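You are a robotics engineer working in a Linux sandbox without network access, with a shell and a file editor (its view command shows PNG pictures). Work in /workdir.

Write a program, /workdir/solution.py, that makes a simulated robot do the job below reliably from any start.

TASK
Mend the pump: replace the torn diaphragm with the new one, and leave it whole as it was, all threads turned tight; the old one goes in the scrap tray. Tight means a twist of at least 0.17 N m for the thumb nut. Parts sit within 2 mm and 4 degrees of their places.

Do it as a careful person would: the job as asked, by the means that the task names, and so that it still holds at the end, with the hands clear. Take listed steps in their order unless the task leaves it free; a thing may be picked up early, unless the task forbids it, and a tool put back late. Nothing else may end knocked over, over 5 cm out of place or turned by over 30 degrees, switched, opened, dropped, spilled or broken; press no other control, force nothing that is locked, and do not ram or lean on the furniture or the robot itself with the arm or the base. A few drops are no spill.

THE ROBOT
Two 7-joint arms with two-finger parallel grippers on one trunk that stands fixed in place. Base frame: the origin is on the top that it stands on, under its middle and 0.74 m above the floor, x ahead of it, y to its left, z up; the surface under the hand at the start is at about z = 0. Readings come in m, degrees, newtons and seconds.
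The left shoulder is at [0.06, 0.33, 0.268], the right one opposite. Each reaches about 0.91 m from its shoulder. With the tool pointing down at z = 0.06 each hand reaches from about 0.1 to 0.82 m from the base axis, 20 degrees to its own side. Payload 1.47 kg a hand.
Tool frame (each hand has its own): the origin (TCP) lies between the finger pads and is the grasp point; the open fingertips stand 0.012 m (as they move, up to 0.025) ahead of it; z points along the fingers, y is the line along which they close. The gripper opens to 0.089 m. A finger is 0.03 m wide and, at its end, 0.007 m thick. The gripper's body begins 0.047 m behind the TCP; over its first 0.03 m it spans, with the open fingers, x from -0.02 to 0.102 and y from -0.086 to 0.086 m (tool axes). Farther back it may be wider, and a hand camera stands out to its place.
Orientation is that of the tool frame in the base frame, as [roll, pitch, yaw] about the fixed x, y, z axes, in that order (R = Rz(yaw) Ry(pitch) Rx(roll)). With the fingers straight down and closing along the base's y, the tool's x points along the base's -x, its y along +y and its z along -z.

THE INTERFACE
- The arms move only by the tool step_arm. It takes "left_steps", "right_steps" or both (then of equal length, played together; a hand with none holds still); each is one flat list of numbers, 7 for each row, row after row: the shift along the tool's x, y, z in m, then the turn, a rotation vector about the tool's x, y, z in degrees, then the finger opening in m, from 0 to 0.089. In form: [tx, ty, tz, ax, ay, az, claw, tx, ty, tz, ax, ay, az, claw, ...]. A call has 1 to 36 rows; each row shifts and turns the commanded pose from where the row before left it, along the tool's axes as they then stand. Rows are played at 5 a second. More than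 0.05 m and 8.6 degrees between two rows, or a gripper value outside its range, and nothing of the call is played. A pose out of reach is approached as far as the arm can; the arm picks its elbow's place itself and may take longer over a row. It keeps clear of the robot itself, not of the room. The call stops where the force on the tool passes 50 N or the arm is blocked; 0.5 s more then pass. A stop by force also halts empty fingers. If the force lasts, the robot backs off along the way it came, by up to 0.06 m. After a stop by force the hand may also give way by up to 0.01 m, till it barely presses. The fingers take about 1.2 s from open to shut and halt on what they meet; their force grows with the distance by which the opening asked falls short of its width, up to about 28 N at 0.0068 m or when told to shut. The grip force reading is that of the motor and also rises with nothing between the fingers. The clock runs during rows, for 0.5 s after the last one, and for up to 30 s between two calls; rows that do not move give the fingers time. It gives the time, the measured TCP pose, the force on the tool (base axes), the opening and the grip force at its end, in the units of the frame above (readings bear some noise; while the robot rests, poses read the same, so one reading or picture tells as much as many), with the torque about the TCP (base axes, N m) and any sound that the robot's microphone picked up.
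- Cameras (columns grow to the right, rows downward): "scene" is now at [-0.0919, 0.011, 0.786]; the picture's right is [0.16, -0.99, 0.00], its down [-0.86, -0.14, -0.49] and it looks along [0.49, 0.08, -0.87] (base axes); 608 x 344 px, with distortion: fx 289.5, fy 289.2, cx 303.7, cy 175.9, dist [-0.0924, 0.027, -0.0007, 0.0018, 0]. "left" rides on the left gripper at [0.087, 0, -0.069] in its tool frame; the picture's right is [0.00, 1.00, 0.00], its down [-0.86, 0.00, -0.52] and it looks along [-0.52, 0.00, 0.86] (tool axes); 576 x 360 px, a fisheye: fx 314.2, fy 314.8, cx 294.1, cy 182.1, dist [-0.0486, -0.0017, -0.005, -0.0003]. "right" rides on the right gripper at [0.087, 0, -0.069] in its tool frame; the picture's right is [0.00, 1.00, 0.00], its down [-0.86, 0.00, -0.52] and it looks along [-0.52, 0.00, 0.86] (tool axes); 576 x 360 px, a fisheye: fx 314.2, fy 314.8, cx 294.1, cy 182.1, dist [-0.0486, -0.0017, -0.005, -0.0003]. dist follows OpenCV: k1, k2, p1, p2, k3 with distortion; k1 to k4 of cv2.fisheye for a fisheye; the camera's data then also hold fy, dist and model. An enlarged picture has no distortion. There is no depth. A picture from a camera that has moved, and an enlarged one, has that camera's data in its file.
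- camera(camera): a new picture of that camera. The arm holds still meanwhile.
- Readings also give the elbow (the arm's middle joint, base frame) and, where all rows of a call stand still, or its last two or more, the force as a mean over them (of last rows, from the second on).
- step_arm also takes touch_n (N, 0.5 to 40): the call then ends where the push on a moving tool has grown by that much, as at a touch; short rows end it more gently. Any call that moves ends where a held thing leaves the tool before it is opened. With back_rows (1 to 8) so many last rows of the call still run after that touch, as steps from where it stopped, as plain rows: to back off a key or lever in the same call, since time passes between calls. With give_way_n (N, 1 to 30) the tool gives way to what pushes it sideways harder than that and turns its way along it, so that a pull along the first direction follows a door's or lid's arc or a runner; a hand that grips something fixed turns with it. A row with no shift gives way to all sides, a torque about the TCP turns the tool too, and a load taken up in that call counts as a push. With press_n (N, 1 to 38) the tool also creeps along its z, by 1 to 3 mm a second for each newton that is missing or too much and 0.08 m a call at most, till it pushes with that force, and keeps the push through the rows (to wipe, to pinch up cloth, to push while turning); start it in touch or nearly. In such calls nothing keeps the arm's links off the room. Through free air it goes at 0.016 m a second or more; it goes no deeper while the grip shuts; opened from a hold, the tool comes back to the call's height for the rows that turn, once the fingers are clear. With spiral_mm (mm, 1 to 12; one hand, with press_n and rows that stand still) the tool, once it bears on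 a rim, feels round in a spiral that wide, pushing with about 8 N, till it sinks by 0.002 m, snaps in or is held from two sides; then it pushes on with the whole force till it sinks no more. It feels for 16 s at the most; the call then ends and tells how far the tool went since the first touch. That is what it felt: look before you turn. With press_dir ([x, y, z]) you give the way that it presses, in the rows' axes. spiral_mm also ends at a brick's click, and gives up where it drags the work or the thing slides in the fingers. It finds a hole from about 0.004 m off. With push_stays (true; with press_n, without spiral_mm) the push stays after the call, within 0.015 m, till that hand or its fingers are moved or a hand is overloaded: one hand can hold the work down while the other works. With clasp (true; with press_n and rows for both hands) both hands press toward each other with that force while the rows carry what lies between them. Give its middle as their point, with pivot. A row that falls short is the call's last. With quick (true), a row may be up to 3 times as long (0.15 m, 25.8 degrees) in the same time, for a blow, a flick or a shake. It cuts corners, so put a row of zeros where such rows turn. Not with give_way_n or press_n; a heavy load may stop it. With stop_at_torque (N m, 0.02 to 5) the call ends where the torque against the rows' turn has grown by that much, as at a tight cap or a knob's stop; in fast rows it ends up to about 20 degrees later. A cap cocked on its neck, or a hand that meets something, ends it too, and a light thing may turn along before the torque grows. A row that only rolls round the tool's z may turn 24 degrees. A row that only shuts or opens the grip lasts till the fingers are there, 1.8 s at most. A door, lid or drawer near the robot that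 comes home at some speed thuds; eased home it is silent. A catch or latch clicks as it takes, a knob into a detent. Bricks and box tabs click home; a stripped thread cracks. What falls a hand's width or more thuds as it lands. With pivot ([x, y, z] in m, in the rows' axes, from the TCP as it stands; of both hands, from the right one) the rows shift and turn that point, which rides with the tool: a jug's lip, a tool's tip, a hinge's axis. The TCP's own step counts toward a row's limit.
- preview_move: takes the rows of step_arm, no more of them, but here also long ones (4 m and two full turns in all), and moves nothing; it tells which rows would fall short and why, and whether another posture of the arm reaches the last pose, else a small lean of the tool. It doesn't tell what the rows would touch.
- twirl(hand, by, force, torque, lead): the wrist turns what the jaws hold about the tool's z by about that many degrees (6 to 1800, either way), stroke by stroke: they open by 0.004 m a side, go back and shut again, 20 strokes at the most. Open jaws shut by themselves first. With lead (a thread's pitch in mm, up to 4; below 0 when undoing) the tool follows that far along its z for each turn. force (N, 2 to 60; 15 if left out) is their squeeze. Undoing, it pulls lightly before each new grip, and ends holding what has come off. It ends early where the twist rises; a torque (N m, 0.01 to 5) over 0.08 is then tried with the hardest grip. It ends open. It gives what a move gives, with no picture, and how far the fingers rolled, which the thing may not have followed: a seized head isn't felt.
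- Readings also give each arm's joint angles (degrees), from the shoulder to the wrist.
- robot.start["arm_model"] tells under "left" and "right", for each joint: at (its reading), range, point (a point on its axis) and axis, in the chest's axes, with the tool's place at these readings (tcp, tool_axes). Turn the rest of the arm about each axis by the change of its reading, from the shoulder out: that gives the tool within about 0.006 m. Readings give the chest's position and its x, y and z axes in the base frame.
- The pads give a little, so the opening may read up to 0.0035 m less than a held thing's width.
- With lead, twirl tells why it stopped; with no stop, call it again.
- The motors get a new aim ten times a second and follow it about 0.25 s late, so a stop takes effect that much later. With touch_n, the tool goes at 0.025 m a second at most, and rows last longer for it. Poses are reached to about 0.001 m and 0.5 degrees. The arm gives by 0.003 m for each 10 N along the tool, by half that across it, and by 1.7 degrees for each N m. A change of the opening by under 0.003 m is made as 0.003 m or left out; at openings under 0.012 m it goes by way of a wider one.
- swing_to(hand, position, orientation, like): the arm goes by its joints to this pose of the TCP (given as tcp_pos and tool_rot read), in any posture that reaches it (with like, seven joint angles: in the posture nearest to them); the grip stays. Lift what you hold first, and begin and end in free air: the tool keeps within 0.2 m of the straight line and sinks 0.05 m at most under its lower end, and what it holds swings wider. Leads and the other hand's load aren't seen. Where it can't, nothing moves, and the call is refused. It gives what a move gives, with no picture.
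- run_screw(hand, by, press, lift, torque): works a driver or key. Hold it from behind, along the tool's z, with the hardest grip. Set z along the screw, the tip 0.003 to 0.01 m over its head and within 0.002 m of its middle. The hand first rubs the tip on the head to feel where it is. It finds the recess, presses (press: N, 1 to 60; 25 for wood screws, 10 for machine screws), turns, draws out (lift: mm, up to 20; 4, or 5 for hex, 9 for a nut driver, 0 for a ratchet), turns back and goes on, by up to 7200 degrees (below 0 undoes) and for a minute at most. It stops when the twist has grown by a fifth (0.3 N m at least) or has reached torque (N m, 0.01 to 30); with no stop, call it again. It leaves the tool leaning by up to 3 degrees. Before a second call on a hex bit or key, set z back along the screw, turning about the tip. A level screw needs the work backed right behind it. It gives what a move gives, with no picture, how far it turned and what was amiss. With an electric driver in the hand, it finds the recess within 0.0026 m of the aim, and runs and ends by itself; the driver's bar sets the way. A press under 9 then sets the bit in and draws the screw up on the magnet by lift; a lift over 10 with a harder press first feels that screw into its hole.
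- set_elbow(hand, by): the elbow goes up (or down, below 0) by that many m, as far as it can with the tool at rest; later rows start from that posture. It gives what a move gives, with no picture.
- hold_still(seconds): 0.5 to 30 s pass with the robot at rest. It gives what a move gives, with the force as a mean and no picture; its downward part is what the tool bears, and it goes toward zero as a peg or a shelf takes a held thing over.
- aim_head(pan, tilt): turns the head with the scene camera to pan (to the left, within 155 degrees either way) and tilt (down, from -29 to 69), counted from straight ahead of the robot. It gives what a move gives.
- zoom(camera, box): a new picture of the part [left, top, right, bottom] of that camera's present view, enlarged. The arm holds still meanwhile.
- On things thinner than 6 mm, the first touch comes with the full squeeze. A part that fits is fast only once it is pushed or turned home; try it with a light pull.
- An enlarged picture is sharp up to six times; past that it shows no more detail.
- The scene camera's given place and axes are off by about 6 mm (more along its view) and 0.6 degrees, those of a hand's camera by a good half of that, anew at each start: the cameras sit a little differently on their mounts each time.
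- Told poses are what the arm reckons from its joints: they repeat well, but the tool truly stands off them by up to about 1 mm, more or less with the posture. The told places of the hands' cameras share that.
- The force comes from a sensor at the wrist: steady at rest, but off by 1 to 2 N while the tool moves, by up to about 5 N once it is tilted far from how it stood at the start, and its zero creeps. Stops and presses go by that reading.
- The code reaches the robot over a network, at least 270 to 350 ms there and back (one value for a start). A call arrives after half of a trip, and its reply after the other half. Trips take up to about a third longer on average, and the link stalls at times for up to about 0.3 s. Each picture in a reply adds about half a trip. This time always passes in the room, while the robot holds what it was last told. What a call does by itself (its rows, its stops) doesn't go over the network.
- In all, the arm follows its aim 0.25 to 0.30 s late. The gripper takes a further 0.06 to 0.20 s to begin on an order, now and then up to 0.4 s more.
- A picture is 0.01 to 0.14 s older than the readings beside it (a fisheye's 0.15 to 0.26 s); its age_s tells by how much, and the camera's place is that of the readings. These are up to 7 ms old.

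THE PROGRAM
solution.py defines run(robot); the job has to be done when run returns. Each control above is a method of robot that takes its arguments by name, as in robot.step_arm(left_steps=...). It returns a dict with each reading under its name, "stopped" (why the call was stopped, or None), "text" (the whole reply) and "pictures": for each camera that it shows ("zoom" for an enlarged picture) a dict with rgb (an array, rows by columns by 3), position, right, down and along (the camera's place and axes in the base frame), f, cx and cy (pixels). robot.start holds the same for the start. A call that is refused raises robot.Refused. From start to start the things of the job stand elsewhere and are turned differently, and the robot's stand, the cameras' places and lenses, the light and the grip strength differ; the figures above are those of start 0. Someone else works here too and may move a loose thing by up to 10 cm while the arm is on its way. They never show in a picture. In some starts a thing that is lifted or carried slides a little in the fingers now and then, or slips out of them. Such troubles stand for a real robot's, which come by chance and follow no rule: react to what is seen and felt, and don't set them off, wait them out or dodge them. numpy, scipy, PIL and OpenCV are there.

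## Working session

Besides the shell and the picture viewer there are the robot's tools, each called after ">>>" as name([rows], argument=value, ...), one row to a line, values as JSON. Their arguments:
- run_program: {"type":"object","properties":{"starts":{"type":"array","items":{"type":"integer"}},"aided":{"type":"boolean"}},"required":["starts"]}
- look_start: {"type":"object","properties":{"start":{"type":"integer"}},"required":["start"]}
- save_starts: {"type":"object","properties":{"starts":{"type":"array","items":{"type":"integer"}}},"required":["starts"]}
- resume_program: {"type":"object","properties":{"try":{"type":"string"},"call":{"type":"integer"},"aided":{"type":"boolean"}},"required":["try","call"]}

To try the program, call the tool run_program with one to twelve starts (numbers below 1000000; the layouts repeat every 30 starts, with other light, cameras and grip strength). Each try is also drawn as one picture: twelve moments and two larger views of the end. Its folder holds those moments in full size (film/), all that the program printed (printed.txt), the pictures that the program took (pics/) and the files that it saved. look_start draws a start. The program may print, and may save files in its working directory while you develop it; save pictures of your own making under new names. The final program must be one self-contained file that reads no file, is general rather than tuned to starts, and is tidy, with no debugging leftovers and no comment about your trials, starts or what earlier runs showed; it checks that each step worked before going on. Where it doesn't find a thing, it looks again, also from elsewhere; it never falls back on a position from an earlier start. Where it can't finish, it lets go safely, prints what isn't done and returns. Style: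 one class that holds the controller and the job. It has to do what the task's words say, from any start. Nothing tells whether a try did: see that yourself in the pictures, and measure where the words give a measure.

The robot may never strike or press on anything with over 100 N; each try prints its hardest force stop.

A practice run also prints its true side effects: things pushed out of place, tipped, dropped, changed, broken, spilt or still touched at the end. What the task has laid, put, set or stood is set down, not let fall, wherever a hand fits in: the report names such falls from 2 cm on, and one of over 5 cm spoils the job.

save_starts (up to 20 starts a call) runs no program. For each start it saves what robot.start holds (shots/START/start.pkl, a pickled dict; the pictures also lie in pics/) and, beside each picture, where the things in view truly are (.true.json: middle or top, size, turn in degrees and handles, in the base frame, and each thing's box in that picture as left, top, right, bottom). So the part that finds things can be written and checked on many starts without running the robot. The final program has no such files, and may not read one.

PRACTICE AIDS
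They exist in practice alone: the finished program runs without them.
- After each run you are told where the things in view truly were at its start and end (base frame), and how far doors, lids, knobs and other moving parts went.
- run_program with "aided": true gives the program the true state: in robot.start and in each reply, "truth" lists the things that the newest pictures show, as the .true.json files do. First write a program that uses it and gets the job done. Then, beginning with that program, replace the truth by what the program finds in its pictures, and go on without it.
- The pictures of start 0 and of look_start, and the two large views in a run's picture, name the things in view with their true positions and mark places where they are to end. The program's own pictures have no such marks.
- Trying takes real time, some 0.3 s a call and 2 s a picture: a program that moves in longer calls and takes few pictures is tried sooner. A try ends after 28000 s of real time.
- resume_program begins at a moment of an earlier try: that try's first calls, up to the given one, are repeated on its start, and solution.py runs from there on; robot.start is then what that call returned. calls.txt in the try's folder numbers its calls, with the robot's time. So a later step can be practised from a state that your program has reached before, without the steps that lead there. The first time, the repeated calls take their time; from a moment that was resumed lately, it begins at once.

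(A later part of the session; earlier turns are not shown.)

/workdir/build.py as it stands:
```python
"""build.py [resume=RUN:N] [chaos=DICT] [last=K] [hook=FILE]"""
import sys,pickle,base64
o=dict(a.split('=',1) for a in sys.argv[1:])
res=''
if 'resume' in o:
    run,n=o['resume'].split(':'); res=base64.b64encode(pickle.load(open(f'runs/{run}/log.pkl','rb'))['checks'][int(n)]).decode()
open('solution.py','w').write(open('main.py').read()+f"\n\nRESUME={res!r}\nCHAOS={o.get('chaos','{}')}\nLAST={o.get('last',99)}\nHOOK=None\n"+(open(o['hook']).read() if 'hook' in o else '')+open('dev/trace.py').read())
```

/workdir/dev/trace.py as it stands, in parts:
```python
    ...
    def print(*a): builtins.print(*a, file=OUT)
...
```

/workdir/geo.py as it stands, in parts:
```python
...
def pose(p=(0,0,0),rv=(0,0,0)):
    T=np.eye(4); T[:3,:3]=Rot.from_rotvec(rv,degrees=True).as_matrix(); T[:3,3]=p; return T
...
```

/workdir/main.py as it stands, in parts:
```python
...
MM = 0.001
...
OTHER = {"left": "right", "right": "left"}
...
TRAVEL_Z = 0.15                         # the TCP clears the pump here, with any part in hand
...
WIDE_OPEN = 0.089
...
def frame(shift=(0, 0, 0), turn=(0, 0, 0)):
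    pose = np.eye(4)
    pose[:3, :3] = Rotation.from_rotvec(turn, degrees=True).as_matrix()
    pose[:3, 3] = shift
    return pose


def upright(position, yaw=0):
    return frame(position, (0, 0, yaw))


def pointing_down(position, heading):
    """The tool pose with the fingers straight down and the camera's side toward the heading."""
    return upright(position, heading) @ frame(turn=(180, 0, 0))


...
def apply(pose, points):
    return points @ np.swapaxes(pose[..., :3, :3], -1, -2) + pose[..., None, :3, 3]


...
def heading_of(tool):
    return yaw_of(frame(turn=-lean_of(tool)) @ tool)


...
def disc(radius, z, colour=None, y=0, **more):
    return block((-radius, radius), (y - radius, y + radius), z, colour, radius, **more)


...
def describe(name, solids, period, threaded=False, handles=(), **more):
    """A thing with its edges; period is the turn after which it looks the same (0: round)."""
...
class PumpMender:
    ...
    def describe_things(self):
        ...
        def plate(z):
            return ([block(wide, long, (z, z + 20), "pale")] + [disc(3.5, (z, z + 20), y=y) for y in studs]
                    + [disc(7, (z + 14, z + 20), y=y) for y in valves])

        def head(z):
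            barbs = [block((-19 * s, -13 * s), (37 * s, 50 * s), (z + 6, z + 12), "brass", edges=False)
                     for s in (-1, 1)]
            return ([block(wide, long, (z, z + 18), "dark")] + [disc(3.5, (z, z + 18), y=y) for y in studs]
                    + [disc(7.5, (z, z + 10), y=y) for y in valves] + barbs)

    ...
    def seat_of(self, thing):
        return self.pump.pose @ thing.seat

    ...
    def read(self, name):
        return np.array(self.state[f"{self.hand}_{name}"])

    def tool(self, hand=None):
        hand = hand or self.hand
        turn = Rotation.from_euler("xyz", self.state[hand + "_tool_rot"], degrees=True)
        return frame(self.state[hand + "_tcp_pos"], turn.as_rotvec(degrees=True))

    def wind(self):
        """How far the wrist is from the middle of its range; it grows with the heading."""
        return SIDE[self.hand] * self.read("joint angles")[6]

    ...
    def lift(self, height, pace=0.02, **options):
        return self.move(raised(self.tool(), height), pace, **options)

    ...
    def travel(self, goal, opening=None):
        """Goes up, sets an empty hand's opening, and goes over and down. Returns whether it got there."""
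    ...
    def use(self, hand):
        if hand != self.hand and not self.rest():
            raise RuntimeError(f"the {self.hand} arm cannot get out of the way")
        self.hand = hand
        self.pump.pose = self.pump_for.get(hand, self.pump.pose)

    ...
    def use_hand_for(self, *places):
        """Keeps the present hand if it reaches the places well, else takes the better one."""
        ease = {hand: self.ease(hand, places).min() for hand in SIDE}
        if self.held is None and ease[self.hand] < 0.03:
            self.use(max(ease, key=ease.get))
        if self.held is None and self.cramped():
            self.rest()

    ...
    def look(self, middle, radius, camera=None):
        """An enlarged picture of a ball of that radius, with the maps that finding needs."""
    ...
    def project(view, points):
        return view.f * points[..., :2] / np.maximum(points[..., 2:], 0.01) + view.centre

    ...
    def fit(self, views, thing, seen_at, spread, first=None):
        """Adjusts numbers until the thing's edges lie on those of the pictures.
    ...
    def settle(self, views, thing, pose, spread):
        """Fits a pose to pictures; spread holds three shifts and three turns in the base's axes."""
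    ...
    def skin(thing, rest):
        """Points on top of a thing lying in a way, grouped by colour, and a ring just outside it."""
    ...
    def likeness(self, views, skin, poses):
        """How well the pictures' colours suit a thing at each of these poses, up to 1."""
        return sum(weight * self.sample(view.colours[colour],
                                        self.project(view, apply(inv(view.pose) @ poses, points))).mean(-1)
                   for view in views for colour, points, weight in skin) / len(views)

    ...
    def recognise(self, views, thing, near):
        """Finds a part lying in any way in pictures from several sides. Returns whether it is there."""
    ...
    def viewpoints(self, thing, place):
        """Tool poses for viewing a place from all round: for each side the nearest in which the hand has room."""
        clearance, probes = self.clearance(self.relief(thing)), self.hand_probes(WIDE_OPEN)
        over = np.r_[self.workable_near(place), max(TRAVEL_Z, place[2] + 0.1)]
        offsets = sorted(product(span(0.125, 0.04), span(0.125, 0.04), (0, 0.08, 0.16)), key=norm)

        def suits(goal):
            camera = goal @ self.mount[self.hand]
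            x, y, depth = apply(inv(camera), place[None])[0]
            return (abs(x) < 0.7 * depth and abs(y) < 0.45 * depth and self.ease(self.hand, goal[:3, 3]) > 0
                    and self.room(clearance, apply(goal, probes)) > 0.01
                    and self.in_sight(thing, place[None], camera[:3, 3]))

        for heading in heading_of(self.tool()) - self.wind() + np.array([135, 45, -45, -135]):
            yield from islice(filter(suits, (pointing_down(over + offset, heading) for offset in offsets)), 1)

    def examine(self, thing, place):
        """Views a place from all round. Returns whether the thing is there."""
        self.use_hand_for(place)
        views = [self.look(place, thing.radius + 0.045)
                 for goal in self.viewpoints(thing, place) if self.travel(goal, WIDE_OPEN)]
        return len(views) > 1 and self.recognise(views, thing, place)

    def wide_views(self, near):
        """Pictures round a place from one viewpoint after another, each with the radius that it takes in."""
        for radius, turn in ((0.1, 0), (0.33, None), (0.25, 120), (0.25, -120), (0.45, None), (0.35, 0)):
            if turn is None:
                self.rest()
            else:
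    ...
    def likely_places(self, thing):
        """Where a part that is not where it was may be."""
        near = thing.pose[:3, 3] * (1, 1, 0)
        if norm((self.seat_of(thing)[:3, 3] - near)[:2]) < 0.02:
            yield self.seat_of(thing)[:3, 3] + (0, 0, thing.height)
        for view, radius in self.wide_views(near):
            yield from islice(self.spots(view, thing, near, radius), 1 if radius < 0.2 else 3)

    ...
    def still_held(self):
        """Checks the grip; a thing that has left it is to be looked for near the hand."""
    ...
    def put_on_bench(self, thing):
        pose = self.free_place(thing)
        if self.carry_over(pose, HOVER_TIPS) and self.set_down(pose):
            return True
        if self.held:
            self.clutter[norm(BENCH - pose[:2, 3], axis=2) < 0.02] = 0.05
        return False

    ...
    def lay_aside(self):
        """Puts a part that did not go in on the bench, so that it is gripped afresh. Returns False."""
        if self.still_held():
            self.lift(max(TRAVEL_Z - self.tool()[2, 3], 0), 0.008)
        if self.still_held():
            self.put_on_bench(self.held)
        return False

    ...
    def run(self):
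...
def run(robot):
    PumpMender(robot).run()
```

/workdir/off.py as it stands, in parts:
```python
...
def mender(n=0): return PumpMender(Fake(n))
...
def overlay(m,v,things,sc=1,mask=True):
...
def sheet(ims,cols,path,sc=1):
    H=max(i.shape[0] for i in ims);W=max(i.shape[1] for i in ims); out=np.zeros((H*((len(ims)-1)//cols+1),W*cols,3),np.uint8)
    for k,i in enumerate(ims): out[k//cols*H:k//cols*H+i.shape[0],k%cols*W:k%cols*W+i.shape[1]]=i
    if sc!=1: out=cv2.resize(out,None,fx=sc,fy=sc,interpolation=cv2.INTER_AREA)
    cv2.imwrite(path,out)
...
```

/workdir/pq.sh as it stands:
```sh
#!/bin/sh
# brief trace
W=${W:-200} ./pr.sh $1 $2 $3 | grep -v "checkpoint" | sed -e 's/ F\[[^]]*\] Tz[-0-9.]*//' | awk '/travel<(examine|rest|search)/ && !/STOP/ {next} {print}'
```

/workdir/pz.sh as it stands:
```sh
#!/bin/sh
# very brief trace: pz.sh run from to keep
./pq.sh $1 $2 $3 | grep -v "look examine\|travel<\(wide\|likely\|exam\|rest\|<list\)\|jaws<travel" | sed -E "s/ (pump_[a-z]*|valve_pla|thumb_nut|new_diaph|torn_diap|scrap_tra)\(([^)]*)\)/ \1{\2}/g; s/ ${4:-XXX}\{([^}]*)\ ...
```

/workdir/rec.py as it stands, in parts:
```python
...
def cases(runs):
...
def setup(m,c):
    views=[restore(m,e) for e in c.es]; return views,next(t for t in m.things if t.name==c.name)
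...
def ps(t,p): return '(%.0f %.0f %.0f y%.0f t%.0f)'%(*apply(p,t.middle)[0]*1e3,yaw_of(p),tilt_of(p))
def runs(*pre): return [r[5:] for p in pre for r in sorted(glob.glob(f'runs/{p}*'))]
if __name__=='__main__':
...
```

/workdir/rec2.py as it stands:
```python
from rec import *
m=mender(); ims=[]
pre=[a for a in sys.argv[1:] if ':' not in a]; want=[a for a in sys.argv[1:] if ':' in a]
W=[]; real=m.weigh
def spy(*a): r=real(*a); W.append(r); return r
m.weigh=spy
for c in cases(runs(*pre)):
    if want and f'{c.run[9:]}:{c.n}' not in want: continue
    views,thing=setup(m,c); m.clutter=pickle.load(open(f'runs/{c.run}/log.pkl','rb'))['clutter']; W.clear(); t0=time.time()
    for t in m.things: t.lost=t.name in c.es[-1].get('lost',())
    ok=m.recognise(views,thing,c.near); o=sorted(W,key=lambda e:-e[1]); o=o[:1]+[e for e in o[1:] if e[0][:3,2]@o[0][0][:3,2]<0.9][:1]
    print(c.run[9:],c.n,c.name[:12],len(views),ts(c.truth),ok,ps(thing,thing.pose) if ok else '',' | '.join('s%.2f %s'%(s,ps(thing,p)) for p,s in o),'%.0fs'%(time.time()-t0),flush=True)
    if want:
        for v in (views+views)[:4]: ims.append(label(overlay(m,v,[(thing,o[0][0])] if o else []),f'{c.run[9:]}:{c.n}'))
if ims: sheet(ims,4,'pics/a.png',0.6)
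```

View /workdir/pics/a.png

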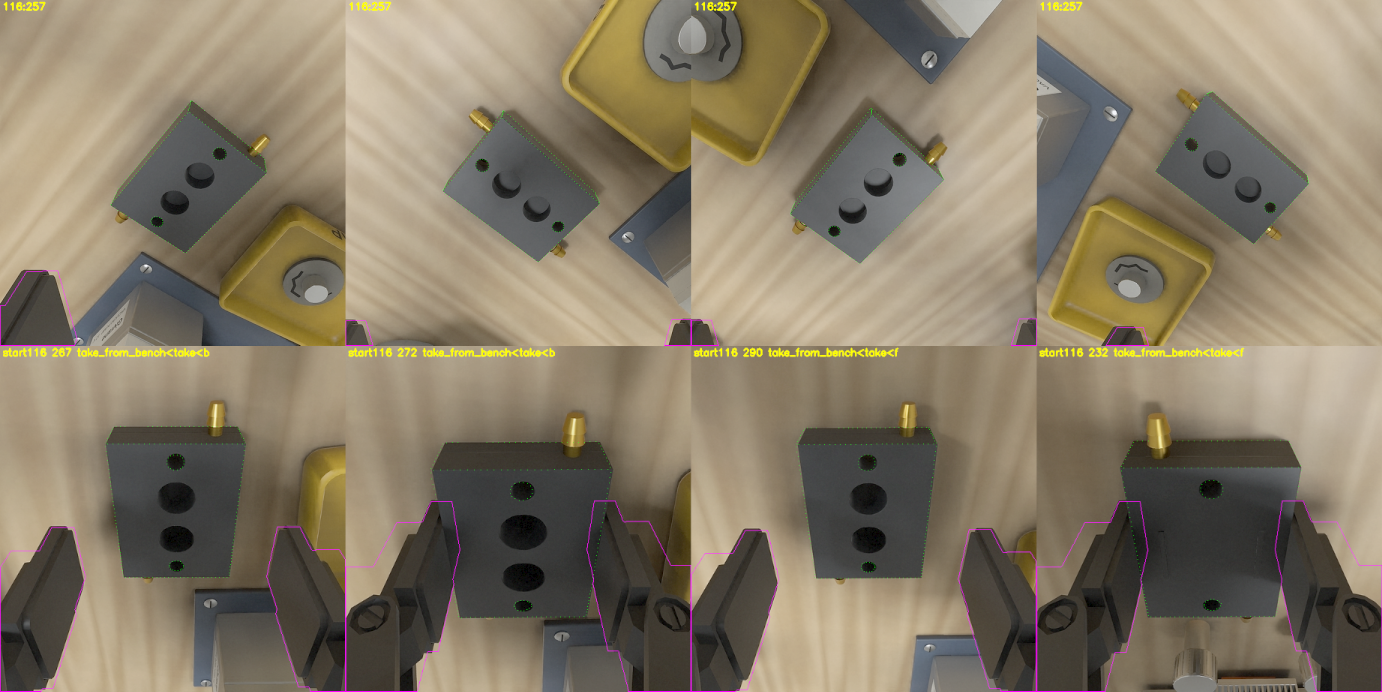

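```bash
cd /workdir && cat > t6.py <<'E'
from rec import *
m=mender()
for c in cases(runs('018','02','03')):
    if c.name not in('pump head','valve plate') or c.truth is None or 20<c.truth['tilt']<160 or len(c.es)<2: continue
    views,thing=setup(m,c); t=c.truth; out=[]
    for flip in (0,180):
        mid=frame(thing.middle[0]); pose=upright(t['centre'],t['yaw']+90)@frame(turn=(0,flip,0))@inv(mid)
        for _ in range(2): pose,ag=m.settle(views,thing,pose,(4*MM,)*3+(8,)*3)
        middle=apply(pose,thing.middle)[0]; skin=m.skin(thing,frame(-middle*(1,1,0))@pose)
        out.append('%3d a%.2f e%.2f '%(flip,ag.mean(),4*(ag-.2).sum()/len(thing.edges)/len(views))+' '.join('%s%.2f/%.2f'%(s[0][0],m.likeness(views,[s],pose),s[2]) for s in sorted(skin[:-1],key=lambda s:s[0])))
    print(c.run[:3],c.run[9:],c.n,c.name[:5],'t%d'%t['tilt'],' | '.join(out))
E
python t6.py 2>&1 | tail -40
```

```text
Traceback (most recent call last):
  File "/workdir/t6.py", line 3, in <module>
    for c in cases(runs('018','02','03')):
             ~~~~~^^^^^^^^^^^^^^^^^^^^^^^
  File "/workdir/rec.py", line 6, in cases
    L=load(run); last=0; D={e['n']:e for e in L}; ns=[]
  File "/workdir/off.py", line 28, in load
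    D=pickle.load(open(f'runs/{run}/log.pkl','rb')); return D['looks'] if n0 is None else [e for e in D['looks'] if e['n']==n0][0]
                  ~~~~^^^^^^^^^^^^^^^^^^^^^^^^^^^^
FileNotFoundError: [Errno 2] No such file or directory: 'runs/020_start14/log.pkl'
```

```bash
cd /workdir && sed -i "s/for r in sorted(glob.glob(f'runs\/{p}\*'))\]/for r in sorted(glob.glob(f'runs\/{p}*')) if glob.glob(r+'\/log.pkl')]/" rec.py && python t6.py 2>&1 | tail -40
```

```text
024 22 225 pump  t0   0 a0.60 e0.82 b0.13/0.14 d0.84/0.86 | 180 a0.49 e0.74 b0.00/0.20 d0.78/0.80
024 22 330 valve t0   0 a0.57 e0.98 p0.99/1.00 | 180 a0.65 e0.97 p0.93/1.00
027 29 144 pump  t180   0 a0.55 e0.72 b0.00/0.15 d0.83/0.85 | 180 a0.48 e0.71 b0.09/0.19 d0.79/0.81
027 29 187 pump  t0   0 a0.51 e0.61 b0.12/0.19 d0.78/0.81 | 180 a0.41 e0.53 b0.00/0.15 d0.83/0.85
029 33 193 valve t0   0 a0.59 e0.90 p0.97/1.00 | 180 a0.71 e0.92 p0.93/1.00
029 37 350 pump  t0   0 a0.56 e0.73 b0.14/0.16 d0.62/0.84 | 180 a0.45 e0.63 b0.00/0.15 d0.62/0.85
029 38 248 valve t0   0 a0.62 e1.09 p1.00/1.00 | 180 a0.69 e1.05 p1.00/1.00
029 39 193 valve t176   0 a0.35 e0.39 p0.99/1.00 | 180 a0.41 e0.45 p0.99/1.00
029 39 273 valve t0   0 a0.60 e0.91 p1.00/1.00 | 180 a0.66 e0.84 p0.98/1.00
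031 34 202 pump  t180   0 a0.59 e0.79 b0.00/0.17 d0.74/0.83 | 180 a0.49 e0.76 b0.11/0.17 d0.75/0.83
031 34 246 pump  t0   0 a0.49 e0.59 b0.12/0.14 d0.84/0.86 | 180 a0.39 e0.50 b0.00/0.20 d0.77/0.80
031 34 423 pump  t0   0 a0.53 e0.66 b0.11/0.17 d0.74/0.83 | 180 a0.43 e0.58 b0.00/0.15 d0.76/0.85
031 38 281 valve t180   0 a0.60 e0.92 p1.00/1.00 | 180 a0.73 e0.95 p0.98/1.00
031 38 325 valve t0   0 a0.61 e0.97 p1.00/1.00 | 180 a0.67 e0.90 p0.95/1.00
031 39 251 valve t163   0 a0.25 e0.13 p0.99/1.00 | 180 a0.77 e1.13 p0.98/1.00
031 39 323 valve t0   0 a0.45 e0.62 p0.97/1.00 | 180 a0.55 e0.68 p0.95/1.00
031 39 411 valve t0   0 a0.54 e0.80 p0.99/1.00 | 180 a0.58 e0.72 p0.98/1.00
031 40 164 valve t3   0 a0.62 e1.06 p0.98/1.00 | 180 a0.69 e1.00 p0.96/1.00
034 100 265 pump  t0   0 a0.52 e0.64 b0.12/0.14 d0.80/0.86 | 180 a0.42 e0.55 b0.01/0.20 d0.74/0.80
034 101 313 pump  t14   0 a0.61 e0.76 b0.11/0.17 d0.73/0.83 | 180 a0.48 e0.67 b0.00/0.19 d0.73/0.81
034 101 347 pump  t0   0 a0.49 e0.60 b0.14/0.17 d0.82/0.83 | 180 a0.39 e0.50 b0.00/0.17 d0.82/0.83
034 102 263 pump  t0   0 a0.61 e0.72 b0.11/0.19 d0.68/0.81 | 180 a0.48 e0.62 b0.00/0.15 d0.70/0.85
034 103 266 pump  t0   0 a0.58 e0.68 b0.12/0.15 d0.60/0.85 | 180 a0.45 e0.59 b0.00/0.20 d0.57/0.80
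034 104 328 pump  t3   0 a0.52 e0.61 b0.11/0.17 d0.56/0.83 | 180 a0.42 e0.53 b0.00/0.17 d0.56/0.83
034 105 235 pump  t0   0 a0.50 e0.61 b0.15/0.16 d0.83/0.84 | 180 a0.40 e0.51 b0.00/0.17 d0.82/0.83
034 106 222 pump  t180   0 a0.47 e0.52 b0.00/0.17 d0.80/0.83 | 180 a0.40 e0.49 b0.12/0.17 d0.80/0.83
034 106 266 pump  t0   0 a0.66 e0.79 b0.11/0.17 d0.60/0.83 | 180 a0.51 e0.70 b0.00/0.17 d0.60/0.83
034 107 219 pump  t0   0 a0.50 e0.59 b0.12/0.14 d0.68/0.86 | 180 a0.41 e0.51 b0.03/0.16 d0.64/0.84
034 108 351 pump  t3   0 a0.60 e0.68 b0.11/0.19 d0.68/0.81 | 180 a0.46 e0.59 b0.00/0.15 d0.71/0.85
035 109 304 pump  t0   0 a0.56 e0.72 b0.14/0.16 d0.75/0.84 | 180 a0.45 e0.63 b0.00/0.17 d0.75/0.83
036 111 326 pump  t0   0 a0.56 e0.65 b0.10/0.13 d0.37/0.87 | 180 a0.44 e0.57 b0.00/0.19 d0.34/0.81
036 111 363 pump  t0   0 a0.61 e0.74 b0.12/0.14 d0.75/0.86 | 180 a0.48 e0.66 b0.00/0.20 d0.69/0.80
036 113 313 pump  t0   0 a0.54 e0.70 b0.12/0.15 d0.64/0.85 | 180 a0.44 e0.61 b0.00/0.18 d0.62/0.82
036 114 268 pump  t0   0 a0.57 e0.75 b0.12/0.16 d0.63/0.84 | 180 a0.46 e0.67 b0.00/0.17 d0.64/0.83
036 114 301 pump  t0   0 a0.60 e0.82 b0.11/0.17 d0.56/0.83 | 180 a0.49 e0.74 b0.00/0.18 d0.57/0.82
036 115 336 pump  t0   0 a0.64 e0.76 b0.10/0.15 d0.48/0.85 | 180 a0.50 e0.68 b0.00/0.20 d0.45/0.80
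036 116 257 pump  t180   0 a0.57 e0.73 b0.00/0.15 d0.76/0.85 | 180 a0.47 e0.68 b0.10/0.20 d0.70/0.80
036 117 166 valve t3   0 a0.63 e0.97 p1.00/1.00 | 180 a0.71 e0.92 p0.98/1.00
036 119 285 pump  t180   0 a0.63 e0.74 b0.00/0.16 d0.60/0.84 | 180 a0.51 e0.69 b0.11/0.13 d0.58/0.87
036 119 373 pump  t0   0 a0.58 e0.66 b0.11/0.19 d0.74/0.81 | 180 a0.45 e0.56 b0.00/0.15 d0.78/0.85
```

```bash
cd /workdir && cat > t7.py <<'E'
from rec import *
m=mender(); ims=[]
for run,n,flip in (('036_start116',257,180),('031_start40',164,0),('031_start38',281,180),('029_start38',248,0)):
  for c in cases([run]):
    if c.n!=n: continue
    views,thing=setup(m,c); t=c.truth
    mid=frame(thing.middle[0]); pose=upright(t['centre'],t['yaw']+90)@frame(turn=(0,flip,0))@inv(mid)
    for _ in range(2): pose,ag=m.settle(views,thing,pose,(4*MM,)*3+(8,)*3)
    v=views[0]; im=overlay(m,v,[(thing,pose)],2,False); x,y=(2*m.project(v,apply(inv(v.pose)@pose,thing.middle))[0]).astype(int)
    ims.append((255*(im[max(y-220,0):y+220,max(x-220,0):x+220]/255.)**0.7).astype(np.uint8))
sheet(ims,4,'pics/a.png')
E
python t7.py
```

```text
(no output)
```

View /workdir/pics/a.png

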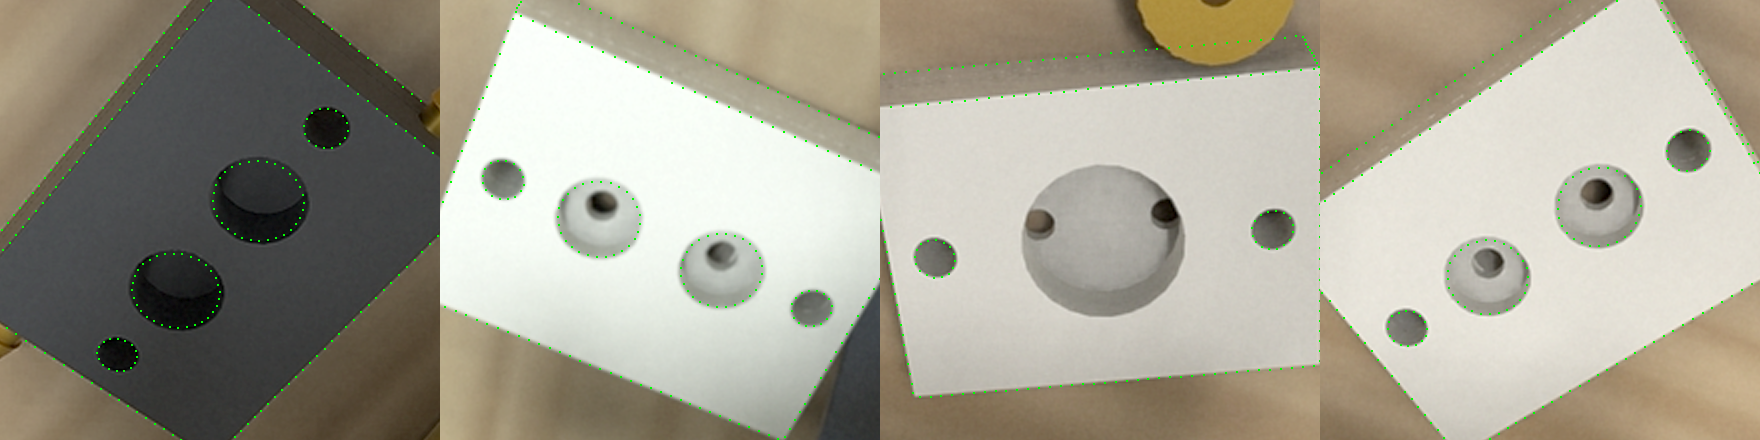

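```bash
cd /workdir && cat > t7.py <<'E'
from rec import *
m=mender()
for run,n,flip,z,ys,rs in (('036_start116',257,180,0,(-11.5,11.5),np.arange(7.5,8.7,.15)),('036_start119',285,180,0,(-11.5,11.5),np.arange(7.5,8.7,.15)),('031_start40',164,0,20,(-11.5,11.5),np.arange(6.9,8,.15)),('029_start38',248,0,20,(-11.5,11.5),np.arange(6.9,8,.15)),('031_start38',281,180,0,(0,),np.arange(13,14.6,.2)),('031_start39',251,180,0,(0,),np.arange(13,14.6,.2))):
  for c in cases([run]):
    if c.n!=n: continue
    views,thing=setup(m,c); t=c.truth
    mid=frame(thing.middle[0]); pose=upright(t['centre'],t['yaw']+90)@frame(turn=(0,flip,0))@inv(mid)
    if t['tilt']==163: m.recognise(views,thing,c.near); pose=thing.pose
    for _ in range(2): pose,ag=m.settle(views,thing,pose,(4*MM,)*3+(8,)*3)
    out=[]
    for r in rs:
        T=describe('x',[disc(r,(z,z+0.001),y=y) for y in ys],0)
        out.append('%.2f:%.2f'%(r,m.fit(views,T,lambda x,v:inv(v.pose)@pose,[1e-9])[1].mean()))
    print(run,thing.name,*out)
E
python t7.py
```

```text
036_start116 pump head 7.50:0.08 7.65:0.18 7.80:0.32 7.95:0.47 8.10:0.57 8.25:0.58 8.40:0.50 8.55:0.35
036_start119 pump head 7.50:0.10 7.65:0.20 7.80:0.37 7.95:0.54 8.10:0.65 8.25:0.65 8.40:0.54 8.55:0.37
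031_start40 valve plate 6.90:0.22 7.05:0.40 7.20:0.60 7.35:0.74 7.50:0.76 7.65:0.66 7.80:0.47 7.95:0.28
029_start38 valve plate 6.90:0.16 7.05:0.36 7.20:0.59 7.35:0.78 7.50:0.82 7.65:0.70 7.80:0.49 7.95:0.27
031_start38 valve plate 13.00:0.01 13.20:0.07 13.40:0.21 13.60:0.46 13.80:0.72 14.00:0.80 14.20:0.63 14.40:0.34
031_start39 valve plate 13.00:0.03 13.20:0.09 13.40:0.25 13.60:0.50 13.80:0.76 14.00:0.82 14.20:0.60 14.40:0.31
```

```bash
cd /workdir && python - <<'E'
s=open('main.py').read()
def rep(a,b):
    global s
    assert s.count(a)==1,(s.count(a),a)
    s=s.replace(a,b)
rep('''+ [disc(7, (z + 14, z + 20), y=y) for y in valves])''','''+ [disc(7.45, (z + 14, z + 20), y=y) for y in valves] + [disc(14, (z, z + 11))])''')
rep('''disc(7.5, (z, z + 10), y=y)''','''disc(8.2, (z, z + 10), y=y)''')
rep('''        """Puts a part that did not go in on the bench, so that it is gripped afresh. Returns False."""
        if self.still_held():
            self.lift(max(TRAVEL_Z - self.tool()[2, 3], 0), 0.008)
        if self.still_held():
            self.put_on_bench(self.held)
''','''        """Puts a part that did not go in on the bench, to be viewed and gripped afresh. Returns False."""
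        thing = self.held
        if self.still_held():
            self.lift(max(TRAVEL_Z - self.tool()[2, 3], 0), 0.008)
        if self.still_held():
            thing.lost = self.put_on_bench(thing) or thing.lost
''')
rep('''        for heading in heading_of(self.tool()) - self.wind() + np.array([135, 45, -45, -135]):
            yield from islice(filter(suits, (pointing_down(over + offset, heading) for offset in offsets)), 1)
''','''        for heading in heading_of(self.tool()) - self.wind() + np.array([135, 45, -45, -135]):
            goals = filter(suits, (pointing_down(over + offset, heading) for offset in offsets))
            yield from islice(filter(self.reaches, islice(goals, 0, 30, 3)), 1)
''')
rep('''        self.use_hand_for(place)
        views = [self.look(place, thing.radius + 0.045)
                 for goal in self.viewpoints(thing, place) if self.travel(goal, WIDE_OPEN)]
        return len(views) > 1 and self.recognise(views, thing, place)
''','''        self.use_hand_for(place)
        views = []
        for hand in (self.hand, OTHER[self.hand]):
            self.use(hand)
            views += [self.look(place, thing.radius + 0.045)
                      for goal in self.viewpoints(thing, place) if self.travel(goal, WIDE_OPEN)]
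            if len(views) > 1:
                return self.recognise(views, thing, place)
        return False
''')
open('main.py','w').write(s)
E
python t6.py 2>&1 | awk '$4=="valve" || $5!="t0"' | cut -c1-110; grep -n "def put_on_bench" -A8 main.py
```

```text
024 17 177 valve t0   0 a0.61 e0.81 p0.96/1.00 | 180 a0.51 e0.60 p0.95/1.00
024 18 145 pump  t180   0 a0.58 e0.71 b0.00/0.16 d0.83/0.84 | 180 a0.59 e0.94 b0.10/0.15 d0.83/0.85
024 20 283 valve t4   0 a0.75 e1.02 p1.00/1.00 | 180 a0.60 e0.72 p0.99/1.00
024 21 356 valve t0   0 a0.51 e0.57 p0.98/1.00 | 180 a0.46 e0.45 p0.96/1.00
024 22 184 pump  t180   0 a0.65 e0.74 b0.00/0.18 d0.69/0.82 | 180 a0.65 e1.01 b0.11/0.18 d0.67/0.82
024 22 330 valve t0   0 a0.63 e0.92 p0.99/1.00 | 180 a0.55 e0.73 p0.97/1.00
027 29 144 pump  t180   0 a0.55 e0.69 b0.00/0.15 d0.83/0.85 | 180 a0.60 e1.02 b0.11/0.18 d0.81/0.82
029 33 193 valve t0   0 a0.66 e0.85 p0.97/1.00 | 180 a0.59 e0.69 p0.98/1.00
029 38 248 valve t0   0 a0.72 e1.10 p1.00/1.00 | 180 a0.58 e0.78 p1.00/1.00
029 39 193 valve t176   0 a0.34 e0.30 p0.99/1.00 | 180 a0.40 e0.42 p0.98/1.00
029 39 273 valve t0   0 a0.68 e0.88 p1.00/1.00 | 180 a0.55 e0.63 p1.00/1.00
031 34 202 pump  t180   0 a0.59 e0.76 b0.00/0.17 d0.74/0.83 | 180 a0.60 e1.03 b0.11/0.17 d0.74/0.83
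031 38 281 valve t180   0 a0.59 e0.72 p1.00/1.00 | 180 a0.74 e0.97 p1.00/1.00
031 38 325 valve t0   0 a0.69 e0.94 p1.00/1.00 | 180 a0.56 e0.67 p0.97/1.00
031 39 251 valve t163   0 a0.21 e0.01 p0.93/1.00 | 180 a0.78 e1.12 p1.00/1.00
031 39 323 valve t0   0 a0.48 e0.57 p0.97/1.00 | 180 a0.45 e0.48 p0.96/1.00
031 39 411 valve t0   0 a0.59 e0.75 p0.99/1.00 | 180 a0.48 e0.52 p0.99/1.00
031 40 164 valve t3   0 a0.70 e1.03 p0.98/1.00 | 180 a0.58 e0.75 p1.00/1.00
034 101 313 pump  t14   0 a0.61 e0.74 b0.11/0.17 d0.73/0.83 | 180 a0.47 e0.64 b0.00/0.20 d0.72/0.80
034 104 328 pump  t3   0 a0.52 e0.59 b0.11/0.17 d0.56/0.83 | 180 a0.41 e0.51 b0.00/0.17 d0.56/0.83
034 106 222 pump  t180   0 a0.47 e0.51 b0.00/0.17 d0.80/0.83 | 180 a0.49 e0.70 b0.12/0.17 d0.81/0.83
034 108 351 pump  t3   0 a0.60 e0.66 b0.11/0.19 d0.68/0.81 | 180 a0.45 e0.57 b0.00/0.15 d0.72/0.85
036 116 257 pump  t180   0 a0.57 e0.71 b0.00/0.15 d0.76/0.85 | 180 a0.58 e0.95 b0.10/0.20 d0.71/0.80
036 117 166 valve t3   0 a0.72 e0.96 p1.00/1.00 | 180 a0.58 e0.69 p1.00/1.00
036 119 285 pump  t180   0 a0.63 e0.72 b0.00/0.16 d0.60/0.84 | 180 a0.65 e1.00 b0.12/0.14 d0.58/0.86
1255:    def put_on_bench(self, thing):
1256-        pose = self.free_place(thing)
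1257-        if self.carry_over(pose, HOVER_TIPS) and self.set_down(pose):
1258-            return True
1259-        if self.held:
1260-            self.clutter[norm(BENCH - pose[:2, 3], axis=2) < 0.02] = 0.05
1261-        return False
1262-
1263-    def tray_in_place(self):
```

```bash
cd /workdir && python - <<'E'
s=open('main.py').read()
a='''        if self.still_held():
            thing.lost = self.put_on_bench(thing) or thing.lost
'''
assert a in s
open('main.py','w').write(s.replace(a,'''        if self.still_held() and self.put_on_bench(thing):
            thing.lost = True
'''))
E
./pz.sh 036_start110 164 420 torn_diap | cut -c1-110 | head -30; n=$(grep "look examine" runs/036_start110/trace.txt | sed -n 4p | awk '{print $1}'); python rec2.py 036_start110 110:$n | cut -c1-200
```

```text
164  398.7 l lift<draw_off<take_from_pump (299.3 -78.9 120.6 y90.3 t0.3) g0.0/23 w111 T10 STOP CHAOS 
### The torn diaphragm has left the fingers.
165  400.4 l jaws<let_go<still_held (299.3 -78.9 120.5 y90.3 t0.3) g32.0/0 w111   
166  401.6 l jaws<let_go<take (299.3 -78.9 120.5 y90.3 t0.3) g32.0/0 w111   
      recognise torn diaphragm views 4 near [299. -79.  60.] True ('(324.9 -77.6 51.8 y77.3 t18.8)', array([32
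      grips torn diaphragm 336 above (336.0 -74.7 85.3 y-59.9 t161.2) c=2.20 above (336.0 -74.7 85.3 y-45.4 t1
183  439.9 l travel<hover<set_right (335.9 -74.0 160.8 y-59.1 t18.6) g32.0/0 w-36   
184  441.7 l travel<hover<set_right (336.7 -74.8 111.8 y-59.1 t19.0) g32.0/0 w-40   
185  442.8 l reach_down<set_right<take (335.4 -74.7 111.4 y-59.1 t18.6) g32.0/0 w-40   
186  445.2 l reach_down<set_right<take (335.4 -74.8 85.1 y-59.0 t19.0) g32.0/0 w-42 T5  J[-81, -35, 122, 112, 
187  446.9 l jaws<grasp<set_right (336.9 -74.9 86.6 y-58.9 t18.8) g0.0/22 w-42   J[-81, -35, 122, 112, 49, 70,
188  448.4 l jaws<let_go<take (335.9 -74.7 85.3 y-59.0 t18.8) g32.0/0 w-42   J[-81, -35, 122, 112, 49, 70, -42
193 look wide_views<likely_places<search T(325 -79 57 y-86 t20)
      recognise torn diaphragm views 4 near [ 275. -141.    7.] False  [6.0s]
209  499.6 l rest<wide_views<likely_places (329.9 420.4 349.4 y-110.0 t0.2) g88.9/0 w-114 {'hand': 'left', 'po
211 look wide_views<likely_places<search thumb_nut(35
      recognise torn diaphragm views 4 near [491. 105.   7.] False  [5.4s]
      recognise torn diaphragm views 3 near [ 464. -174.    7.] False  [4.0s]
236  572.5 l rest<use<use_hand_for (329.7 420.0 349.8 y-110.0 t0.1) g88.9/0 w-114 {'hand': 'left', 'position':
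      recognise torn diaphragm views 4 near [ 455. -258.    7.] False  [5.4s]
254 look wide_views<likely_places<search thumb_nut(35
      recognise torn diaphragm views 4 near [287.  21.   7.] False  [3.5s]
      recognise torn diaphragm views 4 near [281.  69.   7.] False  [3.4s]
282  681.1 r rest<use_hand_for<examine (329.8 -420.4 349.9 y110.1 t0.1) g88.9/0 w103 {'hand': 'right', 'positi
      recognise torn diaphragm views 4 near [404. -42.  11.] False  [6.5s]
299 look wide_views<likely_places<search thumb_nut(35
      recognise torn diaphragm views 4 near [209.   0.   7.] False  [6.4s]
      recognise torn diaphragm views 4 near [377.  57.  27.] False  [6.4s]
      recognise torn diaphragm views 4 near [395. -39.  11.] False  [6.3s]
340 look wide_views<likely_places<search thumb_nut(35
110 180 torn diaphra 4 (326 -78 57 y-85 t19) True (327 -77 58 y77 t19) s1.17 (327 -77 57 y78 t19) | s0.80 (325 -77 49 y178 t169) 6s
```

View /workdir/pics/a.png

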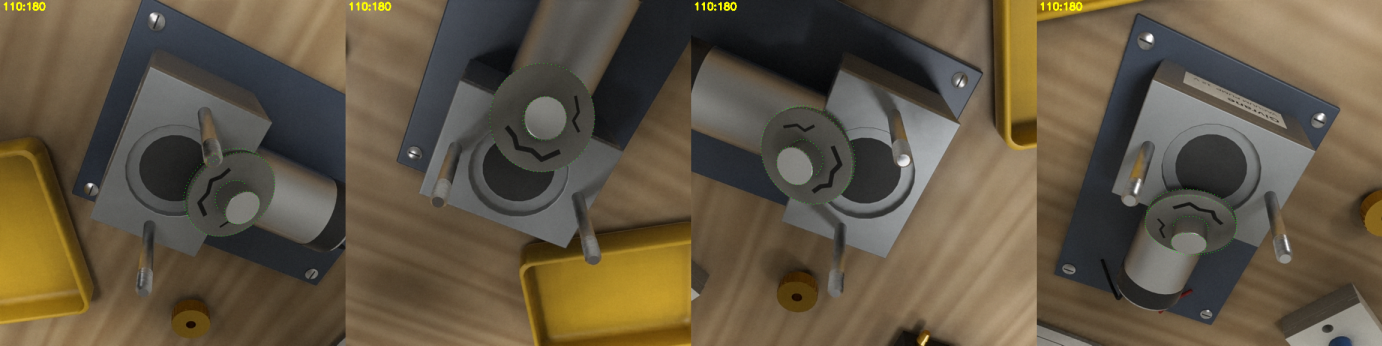

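```bash
cd /workdir && python - <<'E'
s=open('main.py').read()
def rep(a,b):
    global s
    assert s.count(a)==1,(s.count(a),a)
    s=s.replace(a,b)
rep('''        """Where a part that is not where it was may be."""
        near = thing.pose[:3, 3] * (1, 1, 0)
        if norm((self.seat_of(thing)[:3, 3] - near)[:2]) < 0.02:
            yield self.seat_of(thing)[:3, 3] + (0, 0, thing.height)
''','''        """Where a lost part may be. On the pump its colour tells little, so that is viewed in any case."""
        near, seat = thing.pose[:3, 3] * (1, 1, 0), self.seat_of(thing)[:3, 3]
        if norm((seat - near)[:2]) < 0.035:
            yield near + (0, 0, seat[2] + thing.height)
''')
open('main.py','w').write(s)
E
grep checkpoint runs/036_start110/trace.txt | sed -n 6,10p; grep checkpoint runs/036_start112/trace.txt | tail -1; python build.py resume=036_start112:186 last=6
```

```text
    checkpoint 152 step 5
    checkpoint 166 step 5
    checkpoint 181 step 5
    checkpoint 188 step 5
    checkpoint 186 step 6
```

>>> resume_program(try="036_start112", call=186, aided=true)

```text
start 112: the program ran to its end; ended at 501 s after 50 calls; force stops 0; side effects: none; picture: runs/037_start112/film.png
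truly, at the start (base frame, m): new diaphragm middle [0.198, 0.207, 0.007], turned -1.0 degrees; valve plate middle [0.298, -0.03, 0.06], turned -90.0 degrees; pump head middle [0.298, -0.03, 0.079], turned -90.0 degrees; thumb nut middle [0.298, -0.001, 0.095], turned -90.0 degrees; thumb nut middle [0.298, -0.059, 0.095], turned -90.0 degrees; scrap tray top [0.368, -0.175, 0.004], turned -90.0 degrees; knurled nut middle [0.318, 0.272, 0.014], turned -90.0 degrees; scrap tray middle [0.368, -0.175, 0.011], turned -90.0 degrees; knurled nut middle [0.258, 0.272, 0.014], turned -90.0 degrees; pump leaflet middle [0.597, -0.107, 0.133], turned -84.0 degrees; heat sink middle [0.288, 0.343, 0.019], turned -90.0 degrees; small fan middle [0.418, 0.345, 0.008], turned -90.0 degrees
truly, at the end (base frame, m): new diaphragm middle [0.298, -0.029, 0.053], turned 40.0 degrees; valve plate middle [0.166, -0.078, 0.01], turned 120.0 degrees; pump head middle [0.394, 0.138, 0.009], turned -90.0 degrees; thumb nut middle [0.214, 0.066, 0.008], turned 39.0 degrees; thumb nut middle [0.298, 0.078, 0.008], turned 40.0 degrees; torn diaphragm middle [0.365, -0.174, 0.011], turned -165.0 degrees; scrap tray top [0.368, -0.175, 0.004], turned -90.0 degrees; heat sink middle [0.288, 0.343, 0.019], turned -90.0 degrees; processor middle [0.468, 0.469, 0.021], turned -90.0 degrees; small fan middle [0.418, 0.345, 0.008], turned -90.0 degrees; mainboard test stand middle [0.308, 0.54, 0.021], turned -90.0 degrees; knurled nut middle [0.318, 0.272, 0.014], turned -90.0 degrees; graphics card middle [0.462, 0.573, 0.04], turned -90.0 degrees; knurled nut middle [0.258, 0.272, 0.014], turned -90.0 degrees; mainboard leaflet middle [0.621, 0.54, 0.133], turned -90.0 degrees; scrap tray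 middle [0.368, -0.175, 0.011], turned -90.0 degrees
The pump is mended.
```

```bash
cd /workdir && python build.py resume=036_start110:188 last=5
```

```text
(no output)
```

>>> resume_program(try="036_start110", call=188, aided=true)

```text
start 110: the program ran to its end; ended at 1296 s after 417 calls; force stops 0; side effects: none; picture: runs/038_start110/film.png
truly, at the start (base frame, m): new diaphragm middle [0.268, 0.155, 0.007], turned 166.0 degrees; valve plate middle [0.298, -0.08, 0.06], turned -90.0 degrees; pump head middle [0.298, -0.08, 0.079], turned -90.0 degrees; thumb nut middle [0.298, -0.051, 0.095], turned -90.0 degrees; thumb nut middle [0.298, -0.109, 0.095], turned -90.0 degrees; scrap tray top [0.229, -0.177, 0.004], turned -56.0 degrees; pump leaflet middle [0.569, -0.094, 0.133], turned -96.0 degrees; knurled nut middle [0.318, 0.222, 0.014], turned -90.0 degrees; knurled nut middle [0.258, 0.222, 0.014], turned -90.0 degrees; small fan middle [0.418, 0.295, 0.008], turned -90.0 degrees; heat sink middle [0.288, 0.293, 0.019], turned -90.0 degrees; scrap tray middle [0.229, -0.177, 0.011], turned -56.0 degrees
truly, at the end (base frame, m): new diaphragm middle [0.268, 0.155, 0.007], turned 166.0 degrees; valve plate middle [0.395, 0.063, 0.01], turned -120.0 degrees; pump head middle [0.189, 0.076, 0.009], turned -90.0 degrees; pump valve middle [0.401, 0.074, 0.022], turned -120.0 degrees; pump valve middle [0.389, 0.054, 0.022], turned -120.0 degrees; thumb nut middle [0.358, -0.189, 0.008], turned -96.0 degrees; thumb nut middle [0.298, 0.027, 0.008], turned 112.0 degrees; torn diaphragm middle [0.322, -0.081, 0.057], turned -87.0 degrees; scrap tray top [0.229, -0.177, 0.004], turned -56.0 degrees; mainboard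 test stand middle [0.308, 0.49, 0.021], turned -90.0 degrees; graphics card middle [0.462, 0.523, 0.04], turned -90.0 degrees; processor middle [0.468, 0.419, 0.021], turned -90.0 degrees; heat sink middle [0.288, 0.293, 0.019], turned -90.0 degrees; small fan middle [0.418, 0.295, 0.008], turned -90.0 degrees; knurled nut middle [0.318, 0.222, 0.014], turned -90.0 degrees; knurled nut middle [0.258, 0.222, 0.014], turned -90.0 degrees
Stopped: could not find the torn diaphragm. Not done: lay the torn diaphragm in the tray; fit the new diaphragm; fit the valve plate; fit the pump head; screw on the first thumb nut; screw on the second thumb nut
```

```bash
cd /workdir && C=150 ./pz.sh 038_start110 188 330 torn_diap | grep -v "travel<hover\|jaws<let\|rest<" | sed -e 's/J\[.*//' | head -24; grep "look examine" runs/038_start110/trace.txt | awk '{print $1,$4,$5,$6,$7,$8}' | awk 'NR%4==1' | head -8
```

```text
      recognise torn diaphragm views 4 near [325. -78.  60.] True ('(324.3 -78.5 52.0 y18.4 t19.4)', array([327., -78.,  59.])) [5.9s]
      grips torn diaphragm 336 above (333.3 -72.3 85.5 y-54.8 t161.6) c=2.34 above (335.7 -75.9 85.4 y-57.9 t160.6) c=2.34 [0.6s]
214  506.4 l reach_down<set_right<take (333.2 -72.2 111.9 y-55.7 t18.3) g32.4/0 w-40   
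215  509.6 l reach_down<set_right<take (333.2 -72.3 85.8 y-55.1 t18.3) g32.4/0 w-43 T5  
216  512.1 l jaws<grasp<set_right (334.5 -72.1 86.8 y-55.1 t18.3) g0.0/20 w-43   
      recognise torn diaphragm views 4 near [324. -79.  60.] True ('(323.2 -79.6 46.0 y-61.6 t0.0)', array([323., -80.,  53.])) [4.5s]
      grips torn diaphragm 336 above* (323.2 -79.6 77.4 y-91.6 t180.0) c=0.69 above* (323.2 -79.6 77.4 y-91.6 t180.0) c=1.12 [0.5s]
244 look take_from_bench<take<bring T(322 -81 57 y-87 t0)
      home_in torn diaphragm (323.2 -61.2 46.0 y0.0 t0.0) -> (324.5 -60.7 46.0 y0.0 t0.0) a=0.11 [0.0s]
      home_in torn diaphragm (336.3 -82.2 46.0 y0.0 t0.0) -> (334.9 -85.2 46.0 y0.0 t0.0) a=0.14 [0.0s]
      home_in torn diaphragm (304.8 -98.0 46.0 y0.0 t0.0) -> (304.2 -94.6 46.0 y0.0 t0.0) a=0.17 [0.0s]
      find torn diaphragm False  [0.1s]
      recognise torn diaphragm views 4 near [323. -80.  60.] True ('(323.6 -80.0 46.0 y-3.7 t0.0)', array([324., -80.,  53.])) [5.0s]
      grips torn diaphragm 336 above* (323.6 -80.0 77.4 y86.3 t180.0) c=0.74 above* (323.6 -80.0 77.4 y-93.7 t180.0) c=0.75 [0.5s]
272 look take_from_bench<take<bring T(322 -81 57 y-87 t0)
      home_in torn diaphragm (342.0 -69.5 46.0 y0.0 t0.0) -> (343.4 -70.1 46.0 y0.0 t0.0) a=0.15 [0.0s]
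      home_in torn diaphragm (315.8 -98.3 46.0 y0.0 t0.0) -> (310.9 -98.1 46.0 y0.0 t0.0) a=0.15 [0.0s]
      home_in torn diaphragm (323.6 -80.0 46.0 y0.0 t0.0) -> (323.0 -83.0 46.0 y0.0 t0.0) a=0.23 [0.0s]
      find torn diaphragm False  [0.1s]
      recognise torn diaphragm views 4 near [324. -80.  60.] True ('(323.3 -79.8 46.0 y-3.5 t0.0)', array([323., -80.,  53.])) [5.5s]
      grips torn diaphragm 336 above* (323.3 -79.8 77.4 y86.5 t180.0) c=0.74 above* (323.3 -79.8 77.4 y-93.5 t180.0) c=0.75 [0.5s]
300 look take_from_bench<take<bring T(322 -81 57 y-87 t0)
      home_in torn diaphragm (305.0 -74.6 46.0 y0.0 t0.0) -> (305.8 -75.9 46.0 y0.0 t0.0) a=0.20 [0.0s]
      home_in torn diaphragm (320.7 -79.8 46.0 y0.0 t0.0) -> (318.3 -79.9 46.0 y0.0 t0.0) a=0.26 [0.0s]
197 torn_diap(325 -79 57 y-86 t20)
226 torn_diap(322 -81 57 y-87 t0)
251 torn_diap(322 -81 57 y-87 t0)
279 torn_diap(322 -81 57 y-87 t0)
310 torn_diap(322 -81 57 y-87 t0)
330 thumb_nut(298 27 8 y112 t0)
353     
369     
```

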